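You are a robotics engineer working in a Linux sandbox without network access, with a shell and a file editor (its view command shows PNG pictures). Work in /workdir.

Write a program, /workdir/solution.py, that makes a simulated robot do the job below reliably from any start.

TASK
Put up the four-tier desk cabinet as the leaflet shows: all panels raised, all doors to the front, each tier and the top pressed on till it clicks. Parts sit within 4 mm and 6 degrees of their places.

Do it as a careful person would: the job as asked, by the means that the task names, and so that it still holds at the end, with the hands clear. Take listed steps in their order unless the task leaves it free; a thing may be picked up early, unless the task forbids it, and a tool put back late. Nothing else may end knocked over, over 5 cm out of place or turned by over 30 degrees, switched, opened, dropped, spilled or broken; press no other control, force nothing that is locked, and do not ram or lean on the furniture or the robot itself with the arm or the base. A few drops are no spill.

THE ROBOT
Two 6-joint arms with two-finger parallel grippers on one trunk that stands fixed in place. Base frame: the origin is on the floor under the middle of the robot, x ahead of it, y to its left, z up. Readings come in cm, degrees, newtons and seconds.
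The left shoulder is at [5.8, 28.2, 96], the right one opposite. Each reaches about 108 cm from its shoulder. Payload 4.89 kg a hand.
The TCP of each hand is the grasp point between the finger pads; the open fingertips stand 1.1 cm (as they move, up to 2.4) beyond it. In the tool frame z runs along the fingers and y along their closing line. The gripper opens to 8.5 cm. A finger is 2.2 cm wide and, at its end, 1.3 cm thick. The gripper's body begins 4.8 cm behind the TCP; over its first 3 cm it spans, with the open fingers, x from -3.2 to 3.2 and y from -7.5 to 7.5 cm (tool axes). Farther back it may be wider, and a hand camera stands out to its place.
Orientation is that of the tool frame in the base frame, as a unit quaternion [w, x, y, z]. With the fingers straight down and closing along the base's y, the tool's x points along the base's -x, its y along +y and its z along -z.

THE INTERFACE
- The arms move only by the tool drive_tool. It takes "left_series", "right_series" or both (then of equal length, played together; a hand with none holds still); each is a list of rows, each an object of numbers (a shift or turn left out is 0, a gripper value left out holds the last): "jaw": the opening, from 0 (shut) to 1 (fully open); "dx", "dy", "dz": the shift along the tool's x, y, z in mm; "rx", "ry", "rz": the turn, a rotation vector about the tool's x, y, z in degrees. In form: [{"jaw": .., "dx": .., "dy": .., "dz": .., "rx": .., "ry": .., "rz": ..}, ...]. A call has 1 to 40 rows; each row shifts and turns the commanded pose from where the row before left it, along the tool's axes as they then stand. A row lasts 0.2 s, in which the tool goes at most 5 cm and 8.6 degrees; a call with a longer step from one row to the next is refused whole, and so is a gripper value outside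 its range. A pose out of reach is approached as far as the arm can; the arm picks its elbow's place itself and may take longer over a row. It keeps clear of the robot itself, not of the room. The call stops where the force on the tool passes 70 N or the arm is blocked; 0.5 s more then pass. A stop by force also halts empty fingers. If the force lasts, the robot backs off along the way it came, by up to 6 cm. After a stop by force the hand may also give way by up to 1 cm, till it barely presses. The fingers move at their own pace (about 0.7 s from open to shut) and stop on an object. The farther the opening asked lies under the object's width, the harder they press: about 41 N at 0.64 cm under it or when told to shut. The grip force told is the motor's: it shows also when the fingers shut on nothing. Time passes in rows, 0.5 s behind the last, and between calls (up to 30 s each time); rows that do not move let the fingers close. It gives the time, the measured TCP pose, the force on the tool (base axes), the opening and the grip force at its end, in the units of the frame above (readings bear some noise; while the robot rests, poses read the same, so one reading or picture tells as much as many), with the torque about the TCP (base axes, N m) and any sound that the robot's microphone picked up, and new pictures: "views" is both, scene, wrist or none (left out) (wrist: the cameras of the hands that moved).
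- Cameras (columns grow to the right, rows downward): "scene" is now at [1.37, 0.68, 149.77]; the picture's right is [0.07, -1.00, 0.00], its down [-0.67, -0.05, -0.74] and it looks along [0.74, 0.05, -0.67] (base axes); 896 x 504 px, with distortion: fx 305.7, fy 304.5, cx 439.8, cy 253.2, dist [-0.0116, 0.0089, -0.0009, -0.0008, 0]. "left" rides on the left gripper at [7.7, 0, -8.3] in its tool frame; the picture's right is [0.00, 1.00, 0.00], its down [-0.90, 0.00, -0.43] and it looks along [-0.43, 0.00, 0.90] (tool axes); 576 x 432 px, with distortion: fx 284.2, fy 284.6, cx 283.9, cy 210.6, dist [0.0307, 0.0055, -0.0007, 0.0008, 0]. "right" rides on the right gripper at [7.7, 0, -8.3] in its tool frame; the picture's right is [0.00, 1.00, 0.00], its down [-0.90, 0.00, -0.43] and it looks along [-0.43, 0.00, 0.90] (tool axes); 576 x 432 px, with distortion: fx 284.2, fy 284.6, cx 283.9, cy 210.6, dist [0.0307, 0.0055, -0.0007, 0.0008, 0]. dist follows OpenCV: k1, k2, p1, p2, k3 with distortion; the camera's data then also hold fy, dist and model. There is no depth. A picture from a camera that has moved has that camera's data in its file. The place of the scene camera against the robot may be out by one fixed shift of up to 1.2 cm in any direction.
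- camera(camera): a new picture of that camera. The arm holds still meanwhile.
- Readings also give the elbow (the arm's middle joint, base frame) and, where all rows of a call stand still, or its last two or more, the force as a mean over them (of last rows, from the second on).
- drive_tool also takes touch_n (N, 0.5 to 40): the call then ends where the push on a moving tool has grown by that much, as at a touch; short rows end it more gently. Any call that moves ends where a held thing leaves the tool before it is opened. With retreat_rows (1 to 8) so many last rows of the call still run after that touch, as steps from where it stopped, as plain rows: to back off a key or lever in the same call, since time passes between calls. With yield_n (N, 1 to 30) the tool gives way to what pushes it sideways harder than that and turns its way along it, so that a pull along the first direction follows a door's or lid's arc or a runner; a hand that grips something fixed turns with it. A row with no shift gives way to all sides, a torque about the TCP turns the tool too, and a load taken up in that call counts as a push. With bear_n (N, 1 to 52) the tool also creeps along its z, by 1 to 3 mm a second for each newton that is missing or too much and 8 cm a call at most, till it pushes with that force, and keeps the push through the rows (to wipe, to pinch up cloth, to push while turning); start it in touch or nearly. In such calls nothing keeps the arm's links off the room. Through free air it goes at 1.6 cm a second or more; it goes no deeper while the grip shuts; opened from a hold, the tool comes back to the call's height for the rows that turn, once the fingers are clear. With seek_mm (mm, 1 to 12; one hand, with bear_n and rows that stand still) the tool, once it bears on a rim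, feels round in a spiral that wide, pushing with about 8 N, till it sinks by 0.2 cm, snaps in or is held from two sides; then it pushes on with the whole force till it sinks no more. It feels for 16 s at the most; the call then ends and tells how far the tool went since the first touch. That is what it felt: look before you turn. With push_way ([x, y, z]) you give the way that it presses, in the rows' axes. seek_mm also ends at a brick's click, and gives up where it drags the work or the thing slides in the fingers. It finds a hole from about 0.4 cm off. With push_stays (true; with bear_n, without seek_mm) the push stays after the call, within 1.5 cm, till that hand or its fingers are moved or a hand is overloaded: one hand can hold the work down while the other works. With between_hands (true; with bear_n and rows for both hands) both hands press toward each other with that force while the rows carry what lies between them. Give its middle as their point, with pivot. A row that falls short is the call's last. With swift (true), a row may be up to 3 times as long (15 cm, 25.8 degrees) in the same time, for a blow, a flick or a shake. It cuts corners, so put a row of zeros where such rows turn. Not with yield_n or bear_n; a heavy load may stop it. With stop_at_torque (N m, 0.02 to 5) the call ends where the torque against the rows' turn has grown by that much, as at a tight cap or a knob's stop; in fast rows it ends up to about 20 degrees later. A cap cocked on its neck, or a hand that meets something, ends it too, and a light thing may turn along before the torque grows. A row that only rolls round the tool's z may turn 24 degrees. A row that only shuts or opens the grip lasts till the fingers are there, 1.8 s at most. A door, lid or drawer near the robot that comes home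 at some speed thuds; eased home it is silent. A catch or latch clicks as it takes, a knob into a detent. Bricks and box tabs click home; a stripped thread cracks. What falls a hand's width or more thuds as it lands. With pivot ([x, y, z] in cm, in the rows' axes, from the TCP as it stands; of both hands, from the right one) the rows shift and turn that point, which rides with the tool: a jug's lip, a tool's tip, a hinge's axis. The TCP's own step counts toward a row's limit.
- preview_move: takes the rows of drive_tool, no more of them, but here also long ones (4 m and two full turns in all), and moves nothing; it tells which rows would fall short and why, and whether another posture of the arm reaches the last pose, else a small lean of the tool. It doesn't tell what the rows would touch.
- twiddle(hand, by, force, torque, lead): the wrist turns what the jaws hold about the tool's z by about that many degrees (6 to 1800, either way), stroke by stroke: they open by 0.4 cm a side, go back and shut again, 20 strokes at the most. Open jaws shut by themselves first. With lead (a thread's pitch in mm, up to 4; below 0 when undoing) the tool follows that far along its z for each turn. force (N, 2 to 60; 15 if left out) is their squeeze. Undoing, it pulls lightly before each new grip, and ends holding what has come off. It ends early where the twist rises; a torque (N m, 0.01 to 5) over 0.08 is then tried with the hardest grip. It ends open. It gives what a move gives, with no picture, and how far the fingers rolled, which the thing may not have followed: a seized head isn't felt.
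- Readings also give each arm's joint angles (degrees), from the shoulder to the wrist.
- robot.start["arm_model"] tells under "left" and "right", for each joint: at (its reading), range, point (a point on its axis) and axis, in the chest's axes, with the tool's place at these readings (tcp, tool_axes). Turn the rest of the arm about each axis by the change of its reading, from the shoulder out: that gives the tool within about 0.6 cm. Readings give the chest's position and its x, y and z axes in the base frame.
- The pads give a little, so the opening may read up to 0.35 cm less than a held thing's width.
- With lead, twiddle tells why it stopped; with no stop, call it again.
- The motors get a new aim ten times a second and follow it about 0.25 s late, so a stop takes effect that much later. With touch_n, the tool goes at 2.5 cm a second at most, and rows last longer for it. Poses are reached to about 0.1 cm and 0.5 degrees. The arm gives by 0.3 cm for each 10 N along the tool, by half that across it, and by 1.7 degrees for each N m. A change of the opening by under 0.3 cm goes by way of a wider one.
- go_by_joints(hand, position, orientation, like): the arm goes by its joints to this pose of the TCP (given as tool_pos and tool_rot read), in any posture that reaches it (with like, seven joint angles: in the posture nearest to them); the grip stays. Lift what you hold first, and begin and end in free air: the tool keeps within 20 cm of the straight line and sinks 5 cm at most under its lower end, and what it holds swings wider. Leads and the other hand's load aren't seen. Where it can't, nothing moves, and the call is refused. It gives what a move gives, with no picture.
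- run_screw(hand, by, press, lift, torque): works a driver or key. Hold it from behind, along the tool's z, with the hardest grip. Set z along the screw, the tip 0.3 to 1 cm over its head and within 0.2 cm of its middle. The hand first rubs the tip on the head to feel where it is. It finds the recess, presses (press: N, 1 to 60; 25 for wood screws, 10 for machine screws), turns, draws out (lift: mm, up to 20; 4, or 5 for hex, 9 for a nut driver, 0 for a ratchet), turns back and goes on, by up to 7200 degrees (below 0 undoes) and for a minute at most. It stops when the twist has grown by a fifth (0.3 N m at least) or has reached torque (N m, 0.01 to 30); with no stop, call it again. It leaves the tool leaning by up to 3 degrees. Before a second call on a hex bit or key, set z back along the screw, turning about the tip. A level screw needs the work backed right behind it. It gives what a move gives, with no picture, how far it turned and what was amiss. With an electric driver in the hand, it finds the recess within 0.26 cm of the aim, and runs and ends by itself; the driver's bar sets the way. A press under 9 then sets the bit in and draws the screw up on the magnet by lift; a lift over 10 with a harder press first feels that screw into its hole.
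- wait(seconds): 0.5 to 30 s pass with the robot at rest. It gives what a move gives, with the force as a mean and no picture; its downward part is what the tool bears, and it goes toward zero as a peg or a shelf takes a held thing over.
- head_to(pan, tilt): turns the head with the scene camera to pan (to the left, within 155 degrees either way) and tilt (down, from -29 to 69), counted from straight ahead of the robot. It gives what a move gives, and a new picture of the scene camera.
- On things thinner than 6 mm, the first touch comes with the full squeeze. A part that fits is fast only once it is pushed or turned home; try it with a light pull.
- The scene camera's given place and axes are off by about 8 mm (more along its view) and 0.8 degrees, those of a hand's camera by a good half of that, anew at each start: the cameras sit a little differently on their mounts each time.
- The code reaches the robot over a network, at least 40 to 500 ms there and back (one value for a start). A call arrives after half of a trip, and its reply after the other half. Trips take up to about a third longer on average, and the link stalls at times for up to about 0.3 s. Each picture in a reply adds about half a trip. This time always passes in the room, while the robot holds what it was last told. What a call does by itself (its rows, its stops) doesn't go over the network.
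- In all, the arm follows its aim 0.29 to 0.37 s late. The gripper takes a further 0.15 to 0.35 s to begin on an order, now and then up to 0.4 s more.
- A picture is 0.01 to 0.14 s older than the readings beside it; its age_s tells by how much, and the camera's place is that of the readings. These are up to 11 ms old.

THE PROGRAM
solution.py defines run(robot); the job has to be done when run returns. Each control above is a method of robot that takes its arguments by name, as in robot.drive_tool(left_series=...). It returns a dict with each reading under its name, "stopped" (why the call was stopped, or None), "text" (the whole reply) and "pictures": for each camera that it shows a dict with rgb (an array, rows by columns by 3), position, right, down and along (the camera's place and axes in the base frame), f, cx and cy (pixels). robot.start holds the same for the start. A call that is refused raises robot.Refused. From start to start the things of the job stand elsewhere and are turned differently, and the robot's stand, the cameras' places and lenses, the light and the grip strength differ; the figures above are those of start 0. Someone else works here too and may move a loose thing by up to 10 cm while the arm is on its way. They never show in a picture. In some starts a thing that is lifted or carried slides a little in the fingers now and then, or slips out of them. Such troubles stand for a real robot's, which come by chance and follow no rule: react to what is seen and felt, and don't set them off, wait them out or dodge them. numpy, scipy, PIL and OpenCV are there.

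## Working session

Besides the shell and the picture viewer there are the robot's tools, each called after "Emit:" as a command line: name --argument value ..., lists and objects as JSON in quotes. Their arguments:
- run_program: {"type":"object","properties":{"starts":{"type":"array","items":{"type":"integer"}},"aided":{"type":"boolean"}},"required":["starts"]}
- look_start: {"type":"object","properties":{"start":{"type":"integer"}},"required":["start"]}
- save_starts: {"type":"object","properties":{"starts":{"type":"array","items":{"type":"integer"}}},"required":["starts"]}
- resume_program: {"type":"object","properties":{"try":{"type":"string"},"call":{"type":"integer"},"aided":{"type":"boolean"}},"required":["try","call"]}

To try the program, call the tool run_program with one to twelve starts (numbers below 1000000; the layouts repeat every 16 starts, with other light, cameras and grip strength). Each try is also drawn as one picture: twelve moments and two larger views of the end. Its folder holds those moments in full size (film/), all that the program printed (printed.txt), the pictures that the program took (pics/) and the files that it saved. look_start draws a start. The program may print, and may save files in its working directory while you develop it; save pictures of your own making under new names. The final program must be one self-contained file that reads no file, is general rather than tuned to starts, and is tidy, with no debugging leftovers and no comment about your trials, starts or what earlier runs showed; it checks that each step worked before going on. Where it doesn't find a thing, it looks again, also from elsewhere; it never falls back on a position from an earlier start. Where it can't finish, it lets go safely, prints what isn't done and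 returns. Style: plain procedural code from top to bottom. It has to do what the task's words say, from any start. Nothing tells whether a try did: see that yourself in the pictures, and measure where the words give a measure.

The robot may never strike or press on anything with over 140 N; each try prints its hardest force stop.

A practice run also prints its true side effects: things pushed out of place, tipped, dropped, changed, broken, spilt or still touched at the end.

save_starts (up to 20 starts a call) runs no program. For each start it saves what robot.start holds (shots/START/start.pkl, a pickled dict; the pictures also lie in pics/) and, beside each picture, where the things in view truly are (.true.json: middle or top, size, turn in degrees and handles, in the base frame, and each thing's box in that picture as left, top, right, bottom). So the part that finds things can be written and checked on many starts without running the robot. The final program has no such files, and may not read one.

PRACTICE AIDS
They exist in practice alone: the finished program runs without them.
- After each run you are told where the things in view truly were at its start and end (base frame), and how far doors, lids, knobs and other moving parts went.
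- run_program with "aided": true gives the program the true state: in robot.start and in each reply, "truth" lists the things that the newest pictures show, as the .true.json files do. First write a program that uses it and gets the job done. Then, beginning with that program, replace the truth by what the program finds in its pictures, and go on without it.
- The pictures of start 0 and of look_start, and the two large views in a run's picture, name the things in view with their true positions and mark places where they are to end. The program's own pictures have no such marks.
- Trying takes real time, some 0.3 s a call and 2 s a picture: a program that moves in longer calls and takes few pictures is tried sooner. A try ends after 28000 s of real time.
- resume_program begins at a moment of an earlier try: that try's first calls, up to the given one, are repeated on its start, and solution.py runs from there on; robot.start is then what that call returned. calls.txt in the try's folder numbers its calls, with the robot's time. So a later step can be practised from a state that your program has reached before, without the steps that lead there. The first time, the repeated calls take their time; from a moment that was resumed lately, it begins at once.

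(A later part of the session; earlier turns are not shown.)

```bash
cd /workdir; sed -n 420,800p solution.py
```

```text
# ---------------------------------------------------------------- reach and room

def tool_axes(axes, lean=0.0, spin=0.0):
    """Fingers down in these axes, spun about the vertical, with the wrist leaning to the camera's side."""
    return axes @ turn(UP, spin) @ turn(LEFTWARD, -lean) @ FINGERS_DOWN


def reach_left(hand, pose):
    """How much farther the arm could stretch at this pose of the tool."""
    wrist = pose[0] - 24.2 * pose[1][:, 2] - [6.0, 42.0 * SIDE[hand], 96.0]
    radius = max(np.hypot(wrist[0], wrist[1]), 13.4)
    heading = np.arctan2(wrist[1], wrist[0]) + SIDE[hand] * np.arcsin(13.4 / radius)
    normal = np.array([-np.sin(heading), np.cos(heading), 0])
    link = np.cross(pose[1][:, 2], normal)
    return 81.7 - np.linalg.norm(wrist - (wrist @ normal) * normal - 10 * link / np.linalg.norm(link))


def folded(name):
    return all(up is False for up in state['raised'][name].values())


def room_left(pose, opening, ignore=()):
    """Least distance between the hand, taken as a few balls, and the parts."""
    gap = opening / 2
    balls = np.array([(0, s * y, z, r) for s in (1, -1) for y, z, r in
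                      ((gap + 0.7, fingertip(opening) - 1.3, 1.4), (gap / 2 + 3, -3.5, 2.2), (4, -7, 3.5))]
                     + [(0, 0, -12, 5), (0, 0, -18, 5), (0, 0, -24, 6.5), (7.7, 0, -10, 4)])
    middles = pose[0] + balls[:, :3] @ pose[1].T
    least = 50.0
    for name, (origin, axes) in state['frames'].items():
        if name not in ignore:
            height, margin = (3.2, 0.0) if folded(name) else (WALL_TOP, 1.0)
            half = np.append(HALF + margin, height / 2)
            outside = np.abs((middles - origin) @ axes - height / 2 * UP) - half
            least = min(least, (np.linalg.norm(np.maximum(outside, 0), axis=1) - balls[:, 3]).min())
    return least


def between(start, end, step, swing):
    """Poses along the straight way from start to end, no more than step and swing apart."""
    rotation = Rotation.from_matrix(start[1].T @ end[1]).as_rotvec(degrees=True)
    count = max(1, int(np.ceil(max(np.linalg.norm(end[0] - start[0]) / step, np.linalg.norm(rotation) / swing))))
    return [(start[0] + share * (end[0] - start[0]), start[1] @ turn(rotation, share))
            for share in np.arange(1, count + 1) / count]


def raised_by(pose, height):
    return pose[0] + height * UP, pose[1]


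def placed(frame, local):
    """A pose given in a frame, in the base's axes."""
    return frame[0] + frame[1] @ local[0], frame[1] @ local[1]


def relative(frame, pose):
    """A pose in a frame's own axes."""
    return (pose[0] - frame[0]) @ frame[1], frame[1].T @ pose[1]


def distance_and_angle(first, second):
    shift, axes = relative(first, second)
    return np.linalg.norm(shift), np.degrees(Rotation.from_matrix(axes).magnitude())


# ---------------------------------------------------------------- moving

def tool_pose(hand):
    w, x, y, z = state['reading'][hand + '_tool_rot']
    return np.array(state['reading'][hand + '_tool_pos'], float), Rotation.from_quat([x, y, z, w]).as_matrix()


def opening_of(hand):
    return state['reading'][hand + '_opening']


def listen(reply):
    state['clicks'] += sum(line.count('snap') for line in reply['text'].split('\n') if line.startswith('heard'))


def send(hand, rows, **options):
    """Plays the rows; tells whether they ran to their end."""
    for first in range(0, len(rows), 40):
        state['reading'] = state['robot'].drive_tool(**{hand + '_series': rows[first:first + 40]}, **options)
        listen(state['reading'])
        if state['reading']['stopped']:
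            return False
    return True


def drive(hand, poses, opening=None, step=4.5, swing=8.0, **options):
    """Goes straight from pose to pose; tells whether the tool got to the last one."""
    now, rows = tool_pose(hand), []
    for goal in poses:
        for pose in between(now, goal, step, swing):
            shift, axes = relative(now, pose)
            values = np.append(10 * shift, Rotation.from_matrix(axes).as_rotvec(degrees=True))
            rows.append(dict(zip(('dx', 'dy', 'dz', 'rx', 'ry', 'rz'), values.tolist())))
            now = pose
    if opening is not None:
        rows[0]['jaw'] = opening / OPEN
    return send(hand, rows, **options) and np.linalg.norm(tool_pose(hand)[0] - now[0]) < 0.7


def set_fingers(hand, opening):
    send(hand, [{'jaw': max(opening, 0) / OPEN}])
    return opening_of(hand)


def feel_to(hand, pose, force, step=0.5):
    """Creeps to the pose; tells whether it got there without a touch."""
    return drive(hand, [pose], step=step, touch_n=force)


def settle(hand, pose):
    """Takes out the small error with which a move ends."""
    for _ in range(3):
        if np.linalg.norm(tool_pose(hand)[0] - pose[0]) > 0.15:
            drive(hand, [pose])


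def press_down(hand, force):
    send(hand, [{}] * 8, bear_n=force, push_way=(-UP @ tool_pose(hand)[1]).tolist())


def free_way(hand, goal, opening):
    """Poses that take the empty hand to the goal, over or round whatever stands in the way."""
    start = tool_pose(hand)
    room = min(2.5, room_left(start, opening) - 0.1, room_left(goal, opening) - 0.1)
    reach = min(0.5, reach_left(hand, start) - 0.2, reach_left(hand, goal) - 0.2)
    for back, aside in ((0, 0), (5, 0), (0, 8), (12, 0), (24, 0)):
        for rise in (0, 3, 7, 13, 21, 31):
            height = max(start[0][2], goal[0][2]) + rise
            detour = [(np.array([x - back, y + aside * SIDE[hand], height]), axes) for (x, y, _), axes in (start, goal)]
            way = (detour if rise or back or aside else []) + [goal]
            poses = [pose for a, b in zip([start] + way, way) for pose in between(a, b, 2.0, 10.0)]
            if all(room_left(pose, opening) >= room and reach_left(hand, pose) >= reach for pose in poses):
                return way
    return None


def park(hand):
    goal = np.array([52.0, 46.0 * SIDE[hand], state['desk'] + 36]), FINGERS_DOWN
    if np.linalg.norm(tool_pose(hand)[0] - goal[0]) > 3:
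        drive(hand, free_way(hand, goal, OPEN) or [raised_by(tool_pose(hand), 12), goal])


def travel(hand, goal, opening):
    """Takes the empty hand to the goal, or up and away if it is stopped; the other hand makes way."""
    if SIDE[hand] * (goal[0][1] - tool_pose(OTHER[hand])[0][1]) < 60:
        park(OTHER[hand])
    way = free_way(hand, goal, max(opening, opening_of(hand)))
    arrived = way is not None and drive(hand, way + [goal], opening)
    if way is not None and not arrived:
        drive(hand, [raised_by(tool_pose(hand), 6)])
    return arrived


def holding(hand):
    return opening_of(hand) > 0.2


def held_frame(hand, grip):
    """The frame of the part that the hand holds with this grip."""
    return placed(tool_pose(hand), relative(grip, BASE))


def take(hand, frame, grip, width, opening, height, squeeze=0.0):
    """Feels down to a grip on a part and shuts the fingers; tells whether they hold something of that width."""
    pose, above = placed(frame, grip), placed(frame, raised_by(grip, height))
    if not travel(hand, above, opening):
        return False
    if feel_to(hand, pose, 6):
        settle(hand, pose)
        if abs(set_fingers(hand, squeeze) - width + 0.04) < 0.23:
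            return True
    set_fingers(hand, opening)
    drive(hand, [above])
    return False


def grip_as_taken(hand, frame, grip):
    """The grip that the hand really has: the pads centre the part between them, but not along them."""
    shift, axes = relative(placed(frame, grip), tool_pose(hand))
    return shifted(grip, np.append(shift, Rotation.from_matrix(axes).as_rotvec(degrees=True)) * [1, 0, 1, 0, 1, 0])


def let_go(hand):
    """Opens the fingers a little and draws them straight up."""
    set_fingers(hand, min(opening_of(hand) + 2, OPEN))
    drive(hand, [raised_by(tool_pose(hand), 7)])


# ---------------------------------------------------------------- looking

def look(hand):
    reply = state['robot'].camera(camera=hand)
    listen(reply)
    return make_view(hand, reply['pictures'][hand], tool_pose(hand), opening_of(hand))


def aim(target, distance, lean, spin):
    """The tool's pose at which its camera has the target in the clear part of the picture."""
    axes = tool_axes(SQUARE, lean, spin)
    return target - distance * axes @ turn(LEFTWARD, -22) @ UP - axes @ CAMERA_ON_TOOL, axes


def look_at(hand, target, distance, spin=0):
    """A view of the target, as steep as the arm's reach and the parts allow."""
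    for twist, farther, lean in product((0, -20, 20, -40, 40), (0, 5), (0, 5, 10, 15, 20, 26, 32)):
        pose = aim(target, distance + farther, lean, spin + twist)
        if reach_left(hand, pose) > 1.5 and room_left(pose, OPEN) > 2.5 and free_way(hand, pose, OPEN):
            return look(hand) if travel(hand, pose, OPEN) else None
    return None


def parts_in(views):
    """Frames of the folded parts in these views. The clearest colour claims its place first, the white parts last."""
    frames = {}
    for kind in 3 * [TIERS[1:]] + [('white',), ('top',)]:
        yaws = np.arange(-88, 90, 4) if kind == ('top',) else np.arange(-48, 49, 4)
        fits = []
        for view, name in product(views, [name for name in kind if name not in frames]):
            middle = level(view['position'][0] + 25, view['position'][1], state['desk'], 0)
            fits.append((*search_part(view, name, middle, 32, yaws, (2, 2, 1, 0, 0, 10), frames.values()), name))
        frame, share, name = best_of(fits)
        if share < 0.66:
            break
        frames[name] = level(*frame[0][:2], state['desk'], yaw_of(frame[1]))
    return frames


def survey():
    """Finds all parts from above; returns each hand's view."""
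    for x, y, height in ((60, 20, 48), (68, 12, 46), (56, 30, 52), (72, 26, 42)):
        views = {}
        for hand, s in SIDE.items():
            camera = np.array([x, s * y, state['desk'] + height])
            travel(hand, (camera - FINGERS_DOWN @ CAMERA_ON_TOOL, FINGERS_DOWN), OPEN)
            views[hand] = look(hand)
        frames = parts_in(views.values())
        if len(frames) == len(PARTS):
            state['frames'] = frames
            return views
    raise Unfinished('the parts were not all found')


def measure_desk(views):
    """Sees where the desk ends and feels how high it is."""
    frames = list(state['frames'].values())
    bounds = {hand: desk_bounds(view, frames) for hand, view in views.items()}
    nearest = min(origin[0] for origin, _ in frames) - HALF[0]
    state['front'] = np.clip(max(front for front, _ in bounds.values()), nearest - 6, nearest)
    ys = [origin[1] for origin, _ in frames]
    state['ends'] = min(bounds['right'][1], min(ys) - HALF[1]), max(bounds['left'][1], max(ys) + HALF[1])
    spots = grid(state['front'] + np.arange(5, 16), np.arange(state['ends'][0] + 5, state['ends'][1] - 5))
    x, y = spots[distance_to(spots, frames).argmax()]
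    hand = 'left' if y > 0 else 'right'
    pose = np.array([x, y, state['desk'] + fingertip(0)]), FINGERS_DOWN
    if not travel(hand, raised_by(pose, 8), 0) or feel_to(hand, raised_by(pose, -4), 3, 0.3):
        raise Unfinished('the desk was not felt')
    state['desk'] = tool_pose(hand)[0][2] - fingertip(0)
    drive(hand, [raised_by(pose, 10)])
    for origin, _ in frames:
        origin[2] = state['desk']


def calibrate(hand, overview):
    """Looks at the parts from several sides to learn how the camera sits; tells whether the views agree."""
    s, frames = SIDE[hand], state['frames']
    near = min(TIERS, key=lambda name: frames[name][0][0] - s * frames[name][0][1])
    views = [overview] + [look_at(hand, frames[name][0], distance, spin)
                          for name, distance, spin in ((near, 30, -80 * s), (near, 30, 80 * s), ('white', 27, 0))]
    if any(view is None for view in views):
        return False
    for _ in range(2):
        sightings = sightings_in(views, search=True)
        if len(sightings) < 4:
            return False
        solve_mount(hand, sightings)
    return all(any(name == near for _, name, _ in sightings_in([view], search=False)) for view in views[:3])


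def prepare():
    """Finds the parts, the desk and how each camera sits."""
    pending = list(SIDE)
    for attempt in range(4):
        views = survey()
        if attempt == 0:
            measure_desk(views)
        pending = [hand for hand in pending if not calibrate(hand, views[hand])]
        if not pending:
            return
        state['mount'].update({hand: np.zeros(6) for hand in pending})
    raise Unfinished('the cameras gave no views that agree')


def panel_states(view, name, frame):
    """For each panel: True if it stands, False if it lies, None if it may lean in between."""
    states = dict(state['raised'][name])
    for panel, believed in states.items():
        lying, standing = (support(find_edges(view, frame, panel_edges(name, panel, up), 2)) for up in (False, True))
        if max(lying, standing) > 0.4:
            states[panel] = bool(standing > lying)
        elif believed and standing < 0.15:
            states[panel] = None
    return states


def recognise(view, name, radius):
    """The part's frame and panels in this view, with how well they fit."""
    frame = state['frames'][name]
    others = [other for key, other in state['frames'].items() if key != name and abs(other[0][2] - frame[0][2]) < 3]
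    slack = LEVEL if on_desk(name) or clicked(name) else LOOSE
    fit, _ = search_part(view, name, frame, radius, np.arange(-88, 89, 4), slack, others)
    states = panel_states(view, name, fit)
    fit, share = fit_part(view, name, fit, states, slack)
    return fit, states, share


def find(hand, name, views):
    """Measures a part from close by; if it is not where it was, looks for it from farther off and from the sides."""
    for distance, spin in views:
        for _ in range(3):
            frame = state['frames'][name]
            view = look_at(hand, frame[0], distance, spin)
            if view is None:
                break
            fit, states, share = recognise(view, name, 12 if distance < 30 else 24)
            if share < 0.55:
                break
            state['frames'][name] = fit
            if distance < 30 and np.linalg.norm(fit[0] - frame[0]) < 2.5:
                state['raised'][name] = states
                return True
            distance, spin = 27, 0
    return False


def locate(hand, name, guesses=()):
    """The part's frame, sought where it last was, or from afar at each of the guesses."""
    for guess in guesses or [state['frames'][name]]:
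        state['frames'][name] = guess
        if find(hand, name, FAR_VIEWS if guesses else ALL_VIEWS):
            return state['frames'][name]
    raise Unfinished('the %s part was not found' % name)


# ---------------------------------------------------------------- raising the panels

def panel_plan(hand, panel):
    """Tool axes in the tier's frame, the slant of the grip on the tab, how far it is lifted, the push's slant."""
    if panel == 'back':
        return FINGERS_DOWN, 47, 68, 20
    if panel == 'front':
        return FINGERS_DOWN, 20, 68, 0
    return tool_axes(SQUARE, 0, -90 * SIDE[hand]), 25 if panel == hand else 36, 56, 8


def tab_pose(hand, panel, angle):
    """The tool's pose in the tier's frame as it holds the ends of a panel's tab, with the panel at this angle."""
    upright, slant, _, _ = panel_plan(hand, panel)
    hinge, along, out, pivot = panel_axes(panel, angle)
    distance, width, _, _ = PANELS[panel]['tab']
    axes = turn(pivot, angle - slant) @ upright
    flank = axes[:, 0] * np.sign(upright[:, 0] @ PANELS[panel]['inward'])
    held = hinge + distance * along + out + 0.1 * min(1, angle / 20) * UP
    return held + (0.4 - fingertip(width)) * axes[:, 2] - 0.7 * flank, axes


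def push_pose(hand, panel, angle, short=0.0):
    """The tool's pose in the tier's frame as the shut fingers touch the inside of a panel's edge."""
    upright, _, _, slant = panel_plan(hand, panel)
    hinge, along, out, pivot = panel_axes(panel, angle)
    inward = np.array(PANELS[panel]['inward'], float)
    axes = turn(pivot, -slant) @ upright
    flank = axes[:, 0] * np.sign(axes[:, 0] @ inward)
    edge = hinge + PANELS[panel]['length'] * along - 0.17 * out
    return edge + 1.1 * flank - 1.4 * axes[:, 2] + short * inward, axes
```

```bash
cd /workdir; sed -n 800,1180p solution.py
```

```text
def working_margin(hand, name, frame):
    """How much reach and room the hand has to spare for the panels that still lie, with the tier at this frame."""
    margin = 10.0
    for panel, up in state['raised'][name].items():
        if not up:
            lift = panel_plan(hand, panel)[2]
            for local in (tab_pose(hand, panel, 0), tab_pose(hand, panel, lift), push_pose(hand, panel, 85)):
                pose = placed(frame, local)
                margin = min(margin, reach_left(hand, pose), room_left(pose, 4.4, [name]) - 1)
    return margin


def push_panel(hand, frame, panel):
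    """Pushes a half-raised panel on till it snaps upright."""
    first = panel_plan(hand, panel)[2] - 10
    start = placed(frame, push_pose(hand, panel, first, 0.6))
    now = tool_pose(hand)
    axes = frame[1] @ FINGERS_DOWN if panel == 'back' else now[1]
    height = frame[0][2] + 13
    clear = now[0] + 2.4 * (now[1][:, 2] - axes[:, 2])
    drive(hand, [(np.append(clear[:2], max(height, clear[2])), axes)])
    drive(hand, 3 * [(np.append(start[0][:2], height), start[1])], 0)
    if feel_to(hand, start, 6):
        drive(hand, [placed(frame, push_pose(hand, panel, angle)) for angle in np.linspace(first, 85, 10)])
        drive(hand, [placed(frame, push_pose(hand, panel, 85, 0.8))])
    drive(hand, [raised_by(tool_pose(hand), 5)])


def raise_panel(hand, name, panel):
    """Lifts a lying panel by its tab till it stays, then pushes it upright; a leaning one is only pushed."""
    frame, states = state['frames'][name], state['raised'][name]
    width = PANELS[panel]['tab'][1]
    if states[panel] is None:
        if travel(hand, raised_by(placed(frame, push_pose(hand, panel, 60)), 6), 0):
            push_panel(hand, frame, panel)
            states[panel] = True
    elif take(hand, frame, tab_pose(hand, panel, 0), width, width + 1.6, 9, width - 0.5):
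        lift = panel_plan(hand, panel)[2]
        drive(hand, [placed(frame, tab_pose(hand, panel, angle)) for angle in np.linspace(0, lift, 14)[1:]])
        states[panel] = None
        set_fingers(hand, width + 1.4)
        push_panel(hand, frame, panel)


# ---------------------------------------------------------------- moving the parts on the desk

def on_desk(name):
    return state['frames'][name][0][2] < state['desk'] + 3


def gaps_to_others(name, middles, yaws):
    """Least gap from the part, at these middles and yaws, to the other parts on the desk."""
    return np.min([gap_between(middles, yaws, other) - (0 if folded(key) else TAB_REACH)
                   for key, other in state['frames'].items() if key != name and on_desk(key)], 0)


def free_place(name, x, y, gap=2.5):
    """The frame nearest to x, y at which the part stands square, on the desk and apart from the others."""
    low, high = state['ends'][0] + HALF[1] + 0.5, state['ends'][1] - HALF[1] - 0.5
    y = np.clip(y, low, high)
    spots = grid(np.arange(state['front'] + HALF[0] + 1, state['front'] + 32, 0.5),
                 np.arange(max(low, y - 16), min(high, y + 16), 0.5))
    crowding = np.maximum(gap - gaps_to_others(name, spots, np.zeros(len(spots))), 0)
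    cost = np.hypot(2 * (spots[:, 0] - x), spots[:, 1] - y) + 30 * crowding
    return level(*spots[cost.argmin()], state['desk'], 0)


def sliding_way(name, goal):
    """Frames by which the part slides to the goal, keeping off the others and off the desk's back."""
    first, last = (np.array([*frame[0][:2], yaw_of(frame[1])]) for frame in (state['frames'][name], goal))
    low, high = np.minimum(first, last), np.maximum(first, last)
    vias = grid(np.linspace(max(low[0] - 4, state['front'] + 6), high[0], 9), np.linspace(low[1] - 8, high[1] + 8, 17),
                np.linspace(low[2], high[2], 5))[:, None]
    shares = np.linspace(0, 1, 13)[:, None]
    paths = np.concatenate([first + shares * (vias - first), vias + shares[1:] * (last - vias)], 1)
    lengths = np.linalg.norm(np.diff(paths, axis=1) * [1, 1, 0.2], axis=2)
    inside = np.minimum(paths[..., 1] - state['ends'][0], state['ends'][1] - paths[..., 1]) - 6
    gaps = np.minimum(gaps_to_others(name, paths, paths[..., 2]), inside)[:, 1:]
    x, y, yaw = vias[(lengths * (1 + 3 * np.maximum(2.5 - gaps, 0) ** 2)).sum(1).argmin(), 0]
    return [level(x, y, state['desk'], yaw), goal]


def side_tab_grip(side, lean):
    """The tool's pose in a folded tier's frame as it holds a side panel's tab across its thickness."""
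    axes = tool_axes(SQUARE, lean)
    return np.array([0, 5.0 * SIDE[side], 2.2 + 1.1 * np.sin(np.radians(lean))]) - fingertip(0) * axes[:, 2], axes


def wall_grip(side, lean):
    """The tool's pose in a tier's frame as it holds a raised side panel, in front of the tab."""
    axes = tool_axes(SQUARE, lean)
    return np.array([-2.9, 9.45 * SIDE[side], 4.0]) - fingertip(0) * axes[:, 2], axes


def slide(hand, name, goal):
    """Slides a tier over the desk to the goal."""
    frame = state['frames'][name]
    way = [frame] + sliding_way(name, goal)
    standing = state['raised'][name][hand]

    def margin(grip):
        poses = [placed(stop, grip) for stop in way]
        return min(min(3, reach_left(hand, pose), room_left(pose, 2.4, [name])) for pose in poses)

    grip = max([(wall_grip if standing else side_tab_grip)(hand, lean) for lean in (15, 22, 30, 38, 45)], key=margin)
    if take(hand, frame, grip, 0.47, 2.4, 7 if standing else 4):
        stops = [stop for a, b in zip(way, way[1:]) for stop in between(a, b, 1.5, 3.0)]
        drive(hand, [raised_by(placed(stop, grip), 0.15) for stop in [frame] + stops])
        origin, axes = held_frame(hand, grip)
        state['frames'][name] = level(*origin[:2], state['desk'], yaw_of(axes))
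        let_go(hand)


def slide_till_there(hand, name, goal):
    for _ in range(6):
        distance, angle = distance_and_angle(locate(hand, name), goal)
        if distance < 1.0 and angle < 3:
            return
        slide(hand, name, goal)
    raise Unfinished('the %s tier could not be moved into place' % name)


def unfold(hand, name):
    """Raises the sides, then the back and the door frame, looking before and after each."""
    s = SIDE[hand]
    for _ in range(24):
        frame = locate(hand, name)
        lying = [panel for panel in (OTHER[hand], hand, 'back', 'front') if not state['raised'][name][panel]]
        aside = 22 if name == 'white' else max(s * state['frames']['white'][0][1] + 35, 24)
        bench = free_place(name, state['front'], s * aside)
        cramped = working_margin(hand, name, frame) < min(1.0, working_margin(hand, name, bench) - 1.0)
        if state['raised'][name][hand] is None:
            raise_panel(hand, name, hand)
        elif cramped or abs(yaw_of(frame[1])) > 12:
            slide(hand, name, bench)
        elif lying:
            raise_panel(hand, name, lying[0])
        else:
            return
    raise Unfinished('the panels of the %s tier are not all raised' % name)


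def build_base():
    """Unfolds the white tier where an arm reaches all of it, and puts it back square."""
    x, y, _ = state['frames']['white'][0]
    hand = 'left' if sum(state['ends']) > 0 else 'right'
    for name in TIERS[1:]:
        if gap_between(np.array([state['front'] + 9, 22.0 * SIDE[hand]]), 0.0, state['frames'][name]) < 2:
            slide_till_there(hand, name, free_place(name, state['front'], 46 * SIDE[hand]))
    unfold(hand, 'white')
    slide_till_there(hand, 'white', free_place('white', np.clip(state['front'] + 12, x - 2.5, x), y, gap=1.0))


# ---------------------------------------------------------------- stacking

def clicked(name):
    """Whether this part's latch has been heard; each part above the white tier gives one click."""
    return state['clicks'] >= PARTS.index(name)


def see_held(hand, name, expected):
    """The held part's frame in the tool's axes, near the expected one, and how well it fits."""
    view = look(hand)
    slack = (0.1, 0.1, 0.3, 1, 0.5, 0.5) if name == 'top' else (0.25, 0.15, 0.25, 0.5, 1, 0.5)
    fit, share = fit_part(view, name, placed(view['tool'], expected), state['raised'][name], slack, (12, 6, 3, 2))
    return relative(view['tool'], fit), share


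def carry(hand, grip, stops):
    """Moves the held part from frame to frame; tells whether the fingers still hold it."""
    stops = [stop for a, b in zip([held_frame(hand, grip)] + stops, stops) for stop in between(a, b, 3.5, 5.0)]
    drive(hand, [placed(stop, grip) for stop in stops])
    return holding(hand)


def bring_over(hand, name, grip, beside, target):
    """Lifts the held part beside the stack and brings it over it; stops if it has moved in the fingers."""
    seen, first_share = see_held(hand, name, relative(grip, BASE))
    low = [raised_by(stop, 2.5) for stop in [state['frames'][name]] + sliding_way(name, beside)]
    for stops in (low + [raised_by(beside, target[0][2] + CLEARANCE - beside[0][2])], [raised_by(target, CLEARANCE)]):
        if not carry(hand, grip, stops):
            return False
        now, share = see_held(hand, name, seen)
        distance, angle = distance_and_angle(seen, now)
        if share < 0.55 * first_share or distance > 0.3 or angle > 1.6:
            return False
    return True


def take_back(hand, grip, beside):
    """Lifts the held part off the stack and brings it over the desk."""
    above = raised_by(held_frame(hand, grip), CLEARANCE)
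    if holding(hand):
        carry(hand, grip, [above, raised_by(beside, above[0][2] - beside[0][2])])


def seat(hand, name, grip, target):
    """Lowers the held part till it sinks into its seat, feeling round if it rests on the walls."""
    for du, dv in ((0, 0), (0.3, 0), (-0.3, 0), (0, 0.3), (0, -0.3)):
        pose = placed(shifted(target, np.array([du, dv, 0, 0, 0, 0])), grip)
        if not feel_to(hand, raised_by(pose, 1.1), 4):
            break
        settle(hand, raised_by(pose, 1.1))
        touched = not feel_to(hand, raised_by(pose, -0.8), 4, 0.15)
        height = tool_pose(hand)[0][2] - pose[0][2]
        if clicked(name) or touched and height < 0.24:
            return True
        if not holding(hand):
            break
        drive(hand, [raised_by(tool_pose(hand), 1.1 - height)])
    return False


def press_till_click(hand, name):
    for force in (8, 14, 20):
        if not clicked(name):
            press_down(hand, force)


def press_home(hand, name):
    """Presses on the middle of a seated part, with shut fingers, till it clicks."""
    origin, axes = state['frames'][name]
    middle = origin + (HANDLE[2] if name == 'top' else FLOOR) * UP
    for lean in (5, 10, 15):
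        tool = tool_axes(axes, lean)
        pose = middle - fingertip(0) * tool[:, 2], tool
        if reach_left(hand, raised_by(pose, 9)) > 1:
            break
    if travel(hand, raised_by(pose, 9), 0):
        if feel_to(hand, raised_by(pose, 1), 4) and not feel_to(hand, raised_by(pose, -0.6), 4, 0.2):
            press_till_click(hand, name)
        drive(hand, [raised_by(pose, 9)])


def leaning_frames(hand, target):
    """Frames of a part that has come down with one side on the desk and the other on the stack's edge."""
    height = target[0][2] + WALL_TOP - PITCH - state['desk']
    edge = shifted(target, np.array([0, 9.5 * SIDE[hand], WALL_TOP - PITCH, 0, 0, 0]))
    frames = []
    for length in (18.5, 15, 12.5):
        if height < 0.7 * length:
            tilted = edge[0], edge[1] @ turn(AHEAD, -SIDE[hand] * np.degrees(np.arcsin(height / length)))
            frames.append(placed(tilted, level(0, SIDE[hand] * (length - HALF[1]), 0, 0)))
    return frames


def set_down(hand, name, grip, beside, target):
    """Lowers the part straight onto the stack or the desk, lets go, and looks where it has come to lie."""
    origin, axes = held_frame(hand, grip)
    over_stack = np.linalg.norm((origin - target[0])[:2]) < 9
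    place = level(*origin[:2], target[0][2] if over_stack else state['desk'], yaw_of(axes))
    if holding(hand) and (origin[2] < place[0][2] + 6 or carry(hand, grip, [raised_by(place, 5.5)])):
        feel_to(hand, placed(raised_by(place, -1), grip), 4, 0.3)
    if over_stack:
        guesses = [place, beside] if holding(hand) else [beside, place]
    else:
        guesses = [place, target]
    let_go(hand)
    locate(hand, name, guesses + leaning_frames(hand, target))


def put_on(hand, name, grip, target):
    """Seats the held part on the stack; sets it down if it slides in the fingers, takes it back if it does not fit."""
    grip = grip_as_taken(hand, state['frames'][name], grip)
    beside = free_place(name, target[0][0], target[0][1] + 29 * SIDE[hand], gap=4.5)
    if not on_desk(name):
        take_back(hand, grip, beside)
    elif bring_over(hand, name, grip, beside, target):
        if seat(hand, name, grip, target):
            state['frames'][name] = target
            if name == 'top':
                press_till_click(hand, name)
            let_go(hand)
            return
        take_back(hand, grip, beside)
    set_down(hand, name, grip, beside, target)


def handle_grip(spin, lean):
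    """The tool's pose in the top's frame as it holds the handle: by its ends with no spin, else across it."""
    axes = tool_axes(SQUARE, lean, spin)
    width = 2 * HANDLE[0 if spin else 1]
    return (1.15 + 1.1 * abs(np.sin(np.radians(lean)))) * UP - fingertip(width) * axes[:, 2], axes, width


def plan_top(hand, target, rank):
    """Of the top's two like frames and its grips, those with which the arm best reaches both it and the target."""
    origin, axes = state['frames']['top']
    plans = []
    for half_turn, spin, lean in product((0, 180), (-90, 0, 90), range(-40, 41, 10)):
        frame = origin, axes @ turn(UP, half_turn)
        *grip, width = handle_grip(spin, lean)
        pose, swing = placed(frame, grip), yaw_of(frame[1])
        if abs(swing) < 110 and abs(swing + spin) < 115:
            stretched = pose, raised_by(pose, 6), raised_by(placed(target, grip), CLEARANCE)
            margin = min(2.5, room_left(pose, width + 1, ['top']), *(reach_left(hand, stop) for stop in stretched))
            plans.append((3 * margin + 3 * (spin != 0) - 0.03 * abs(lean) - 0.01 * abs(swing), frame, grip, width))
    return sorted(plans, key=lambda plan: -plan[0])[rank][1:]


def off_seat(name, target):
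    """How far the part is from the target, and how far it is turned; the top may lie either way round."""
    distance, angle = distance_and_angle(state['frames'][name], target)
    return distance, min(angle, 180 - angle) if name == 'top' else angle


def measure_seat(hand, below):
    """Measures the highest tier of the stack, and so the whole stack; returns the frame of the next part."""
    frame = locate(hand, below)
    for depth, name in enumerate(TIERS[TIERS.index(below)::-1]):
        state['frames'][name] = raised_by(frame, -depth * PITCH)
    return raised_by(frame, PITCH)


def stack(name, below):
    """Puts a part on the tier below and presses it, again and again till it clicks."""
    misses = 0
    for _ in range(14):
        if on_desk(name):
            hand = 'left' if state['frames'][name][0][1] > state['frames'][below][0][1] else 'right'
            if name != 'top':
                unfold(hand, name)
            target = measure_seat(hand, below)
        frame = locate(hand, name)
        if name == 'top':
            frame, grip, width = plan_top(hand, target, misses % 4)
            state['frames'][name] = frame
        else:
            grip, width = wall_grip(hand, 15), 0.44
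        if take(hand, frame, grip, width, min(width + 2, OPEN), 4 if name == 'top' else 7):
            put_on(hand, name, grip, target)
        else:
            misses += 1
        distance, angle = off_seat(name, target)
        if not clicked(name) and distance < 0.5 and angle < 4:
            press_home(hand, name)
        if clicked(name):
            state['frames'][name] = target
            return
    raise Unfinished('the %s part is not on' % name)


def check_cabinet():
    """Looks whether the top sits square on the highest tier."""
    target = raised_by(state['frames'][TIERS[-1]], PITCH)
    locate('right', 'top')
    distance, angle = off_seat('top', target)
    if distance > 0.4 or angle > 6:
        raise Unfinished('the top seems to sit %.1f cm and %.0f degrees off its place' % (distance, angle))


def release(hand):
    """Sets down whatever the hand still grips."""
    if holding(hand) and state['reading'][hand + '_finger_force'] > 10:
        feel_to(hand, raised_by(tool_pose(hand), -40), 4)
        let_go(hand)


def run(robot):
    state.update(robot=robot, reading=robot.start, desk=DESK_HEIGHT, clicks=0, frames={},
                 mount={hand: np.zeros(6) for hand in SIDE},
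                 raised={name: {} if name == 'top' else dict.fromkeys(PANELS, False) for name in PARTS})
    try:
        prepare()
        build_base()
        for below, name in zip(PARTS, PARTS[1:]):
            stack(name, below)
        check_cabinet()
        print('The cabinet is up.')
    except (Unfinished, robot.Refused) as reason:
        print('Not finished: %s. Not yet on: %s.' % (reason, ', '.join(PARTS[state['clicks'] + 1:]) or 'nothing'))
        for hand in SIDE:
            release(hand)
    for hand in SIDE:
        park(hand)
```

View /workdir/runs/029_start32/film.png

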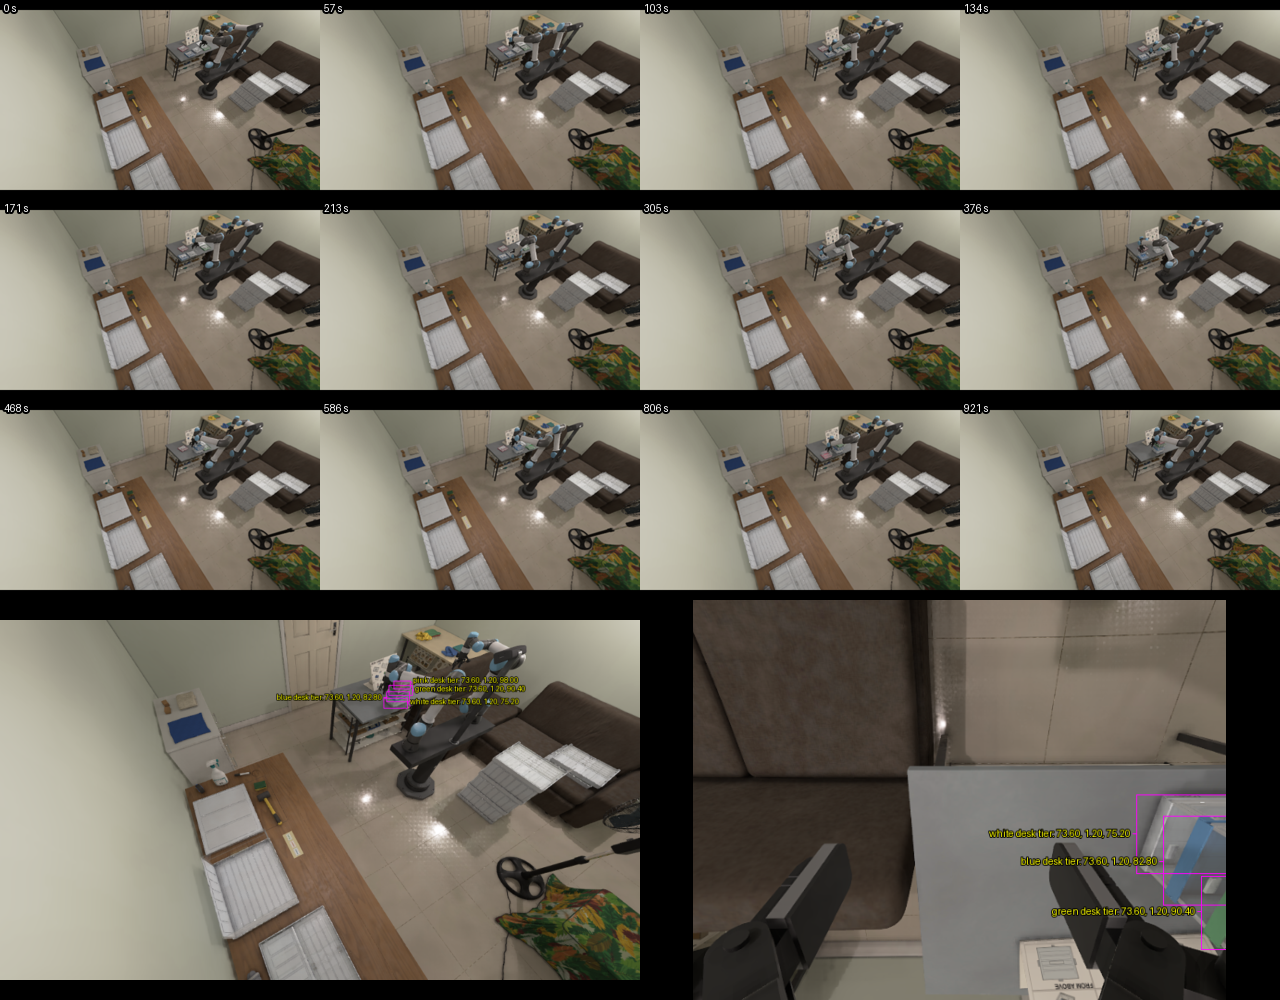

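```bash
cd /workdir; ls runs/029_start32 runs/029_start32/film; head -c 1500 runs/029_start32/calls.txt; echo; tail -n 12 runs/029_start32/calls.txt | cut -c1-400; cat runs/029_start32/printed.txt
```

```text
runs/029_start32:
calls.txt
film
film.png
pics
printed.txt
solution.py

runs/029_start32/film:
00_0s.png
01_57s.png
02_103s.png
03_134s.png
04_171s.png
05_213s.png
06_305s.png
07_376s.png
08_468s.png
09_586s.png
10_806s.png
11_921s.png
1 2.1 s drive_tool
2 4.3 s drive_tool
3 4.8 s camera
4 7.3 s drive_tool
5 10.1 s drive_tool
6 10.5 s camera
7 43.9 s drive_tool
8 51.0 s drive_tool
9 52.6 s drive_tool
10 56.0 s drive_tool
11 56.4 s camera
12 61.8 s drive_tool
13 62.1 s camera
14 64.8 s drive_tool
15 68.0 s drive_tool
16 68.3 s camera
17 76.6 s drive_tool
18 80.1 s drive_tool
19 80.4 s camera
20 86.0 s drive_tool
21 86.4 s camera
22 90.0 s drive_tool
23 90.4 s camera
24 97.2 s drive_tool
25 100.0 s drive_tool
26 100.4 s camera
27 102.7 s drive_tool
28 105.5 s drive_tool
29 107.3 s drive_tool
30 111.3 s drive_tool
31 113.2 s drive_tool
32 114.6 s drive_tool
33 116.2 s drive_tool
34 116.6 s camera
35 120.2 s drive_tool
36 120.6 s camera
37 122.8 s drive_tool
38 125.6 s drive_tool
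39 126.8 s drive_tool
40 128.4 s drive_tool
41 132.6 s drive_tool
42 134.2 s drive_tool
43 135.7 s drive_tool
44 137.9 s drive_tool
45 138.4 s camera
46 142.4 s drive_tool
47 147.1 s drive_tool
48 148.9 s drive_tool
49 152.5 s drive_tool
50 154.1 s drive_tool
51 155.5 s drive_tool
52 157.7 s drive_tool
53 161.1 s drive_tool
54 164.1 s drive_tool
55 165.3 s drive_tool
56 166.8 s drive_tool
57 170.4 s drive_tool
58 170.8 s camera
59 174.8 s drive_tool
60 179.6 s drive_tool
61 180.8 s drive_tool
62 183.3 s drive_tool
63 187.2 s drive_tool
64 188.8 s drive_tool
65 190.2 s drive_tool
66 192.6 s drive_tool
67 195.8 s drive_tool
68 198.9 s drive_tool
69 200.1 s drive_tool
70 201.5 s drive_tool
71 205.1 s drive_tool
72 205.5 s camera
73 208.4 
368 897.9 s drive_tool
369 898.2 s camera
370 901.3 s drive_tool
371 901.7 s camera
372 904.4 s drive_tool
373 907.2 s drive_tool
374 909.8 s drive_tool
375 911.8 s drive_tool
376 913.2 s drive_tool
377 916.9 s drive_tool
378 917.3 s camera
379 921.0 s drive_tool
The cabinet is up.
```

```bash
cd /workdir; ls runs/029_start32/pics | tail -8; python - <<'E'
import glob
from PIL import Image, ImageDraw
ims=[]
for s in (32,33,34,35,43,47):
    f=sorted(glob.glob(f'runs/029_start{s}/pics/*.png'))[-1]
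    im=Image.open(f).convert('RGB'); ImageDraw.Draw(im).text((5,5),f,fill='yellow'); ims.append(im)
W=Image.new('RGB',(576*3,432*2))
for i,im in enumerate(ims): W.paste(im,(576*(i%3),432*(i//3)))
W.save('pics/m1.png')
E
cat runs/029_start*/calls.txt | awk '{print $4,$5,$6,$7}' | sort | uniq -c
```

```text
414_right.json
414_right.png
417_right.json
417_right.png
419_right.json
419_right.png
426_right.json
426_right.png
    356 camera   
   1983 drive_tool   
```

View /workdir/pics/m1.png

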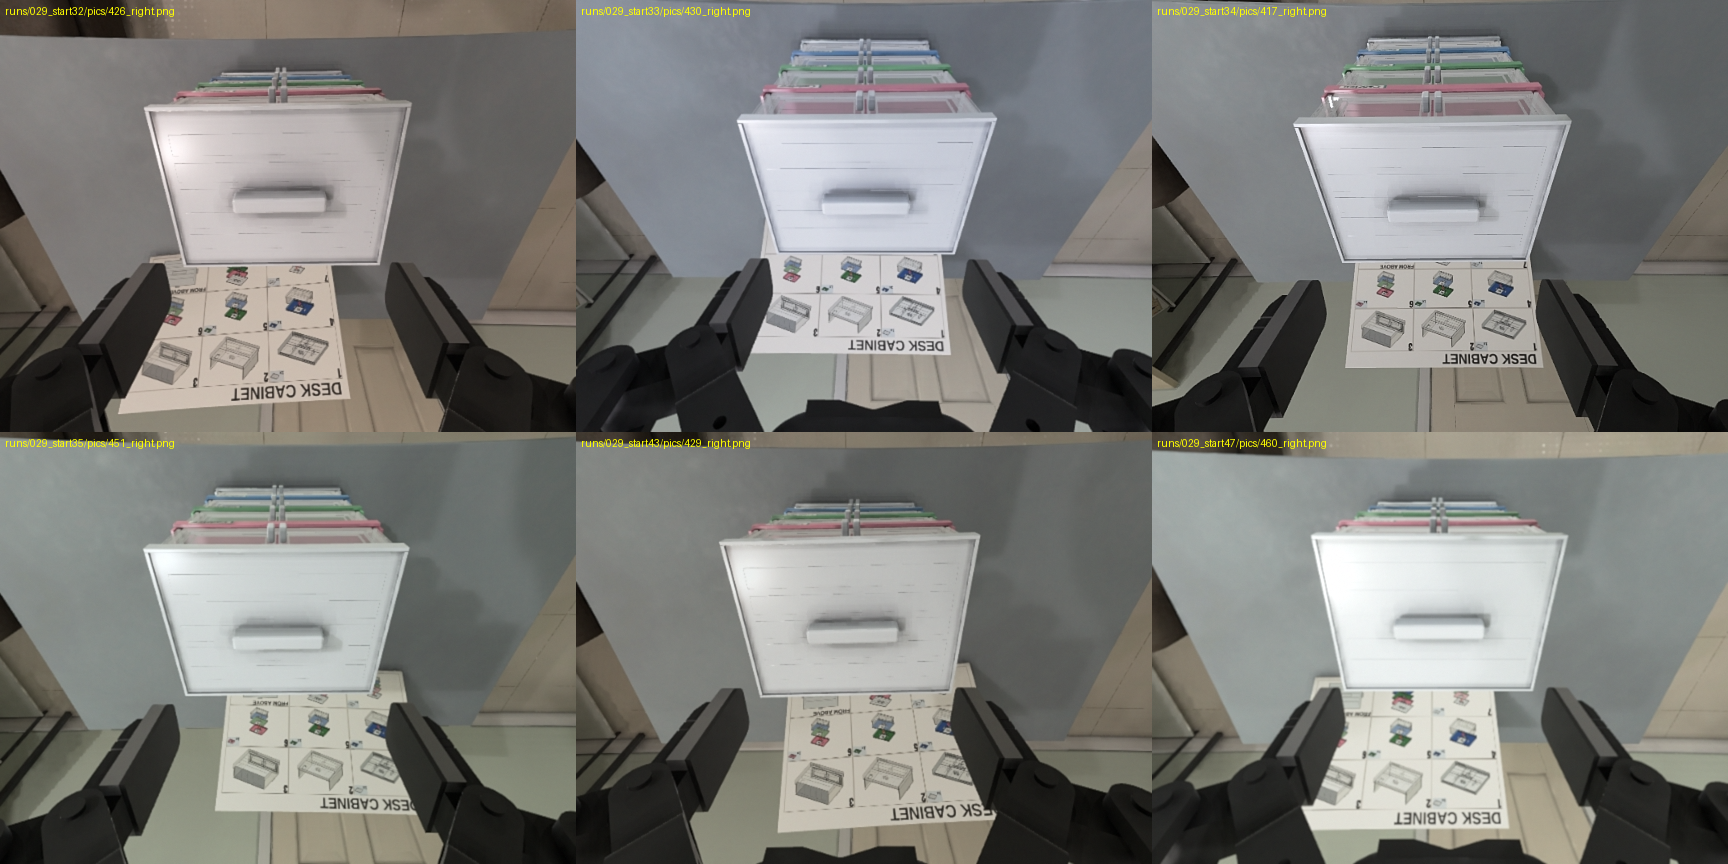

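```bash
cd /workdir; cat runs/029_start32/pics/426_right.json; ls runs/029_start32/pics/*.png | wc -l
```

```text
{"position": [61.48, 1.35, 128.58], "right": [-0.0001, 1.0, 0.0043], "down": [0.8664, -0.0019, 0.4993], "along": [0.4993, 0.0038, -0.8664], "f": 284.2, "cx": 283.9, "cy": 210.6, "fy": 284.6, "dist": [0.0307, 0.0055, -0.0007, 0.0008, 0], "model": "radial", "age_s": 0.079}59
```

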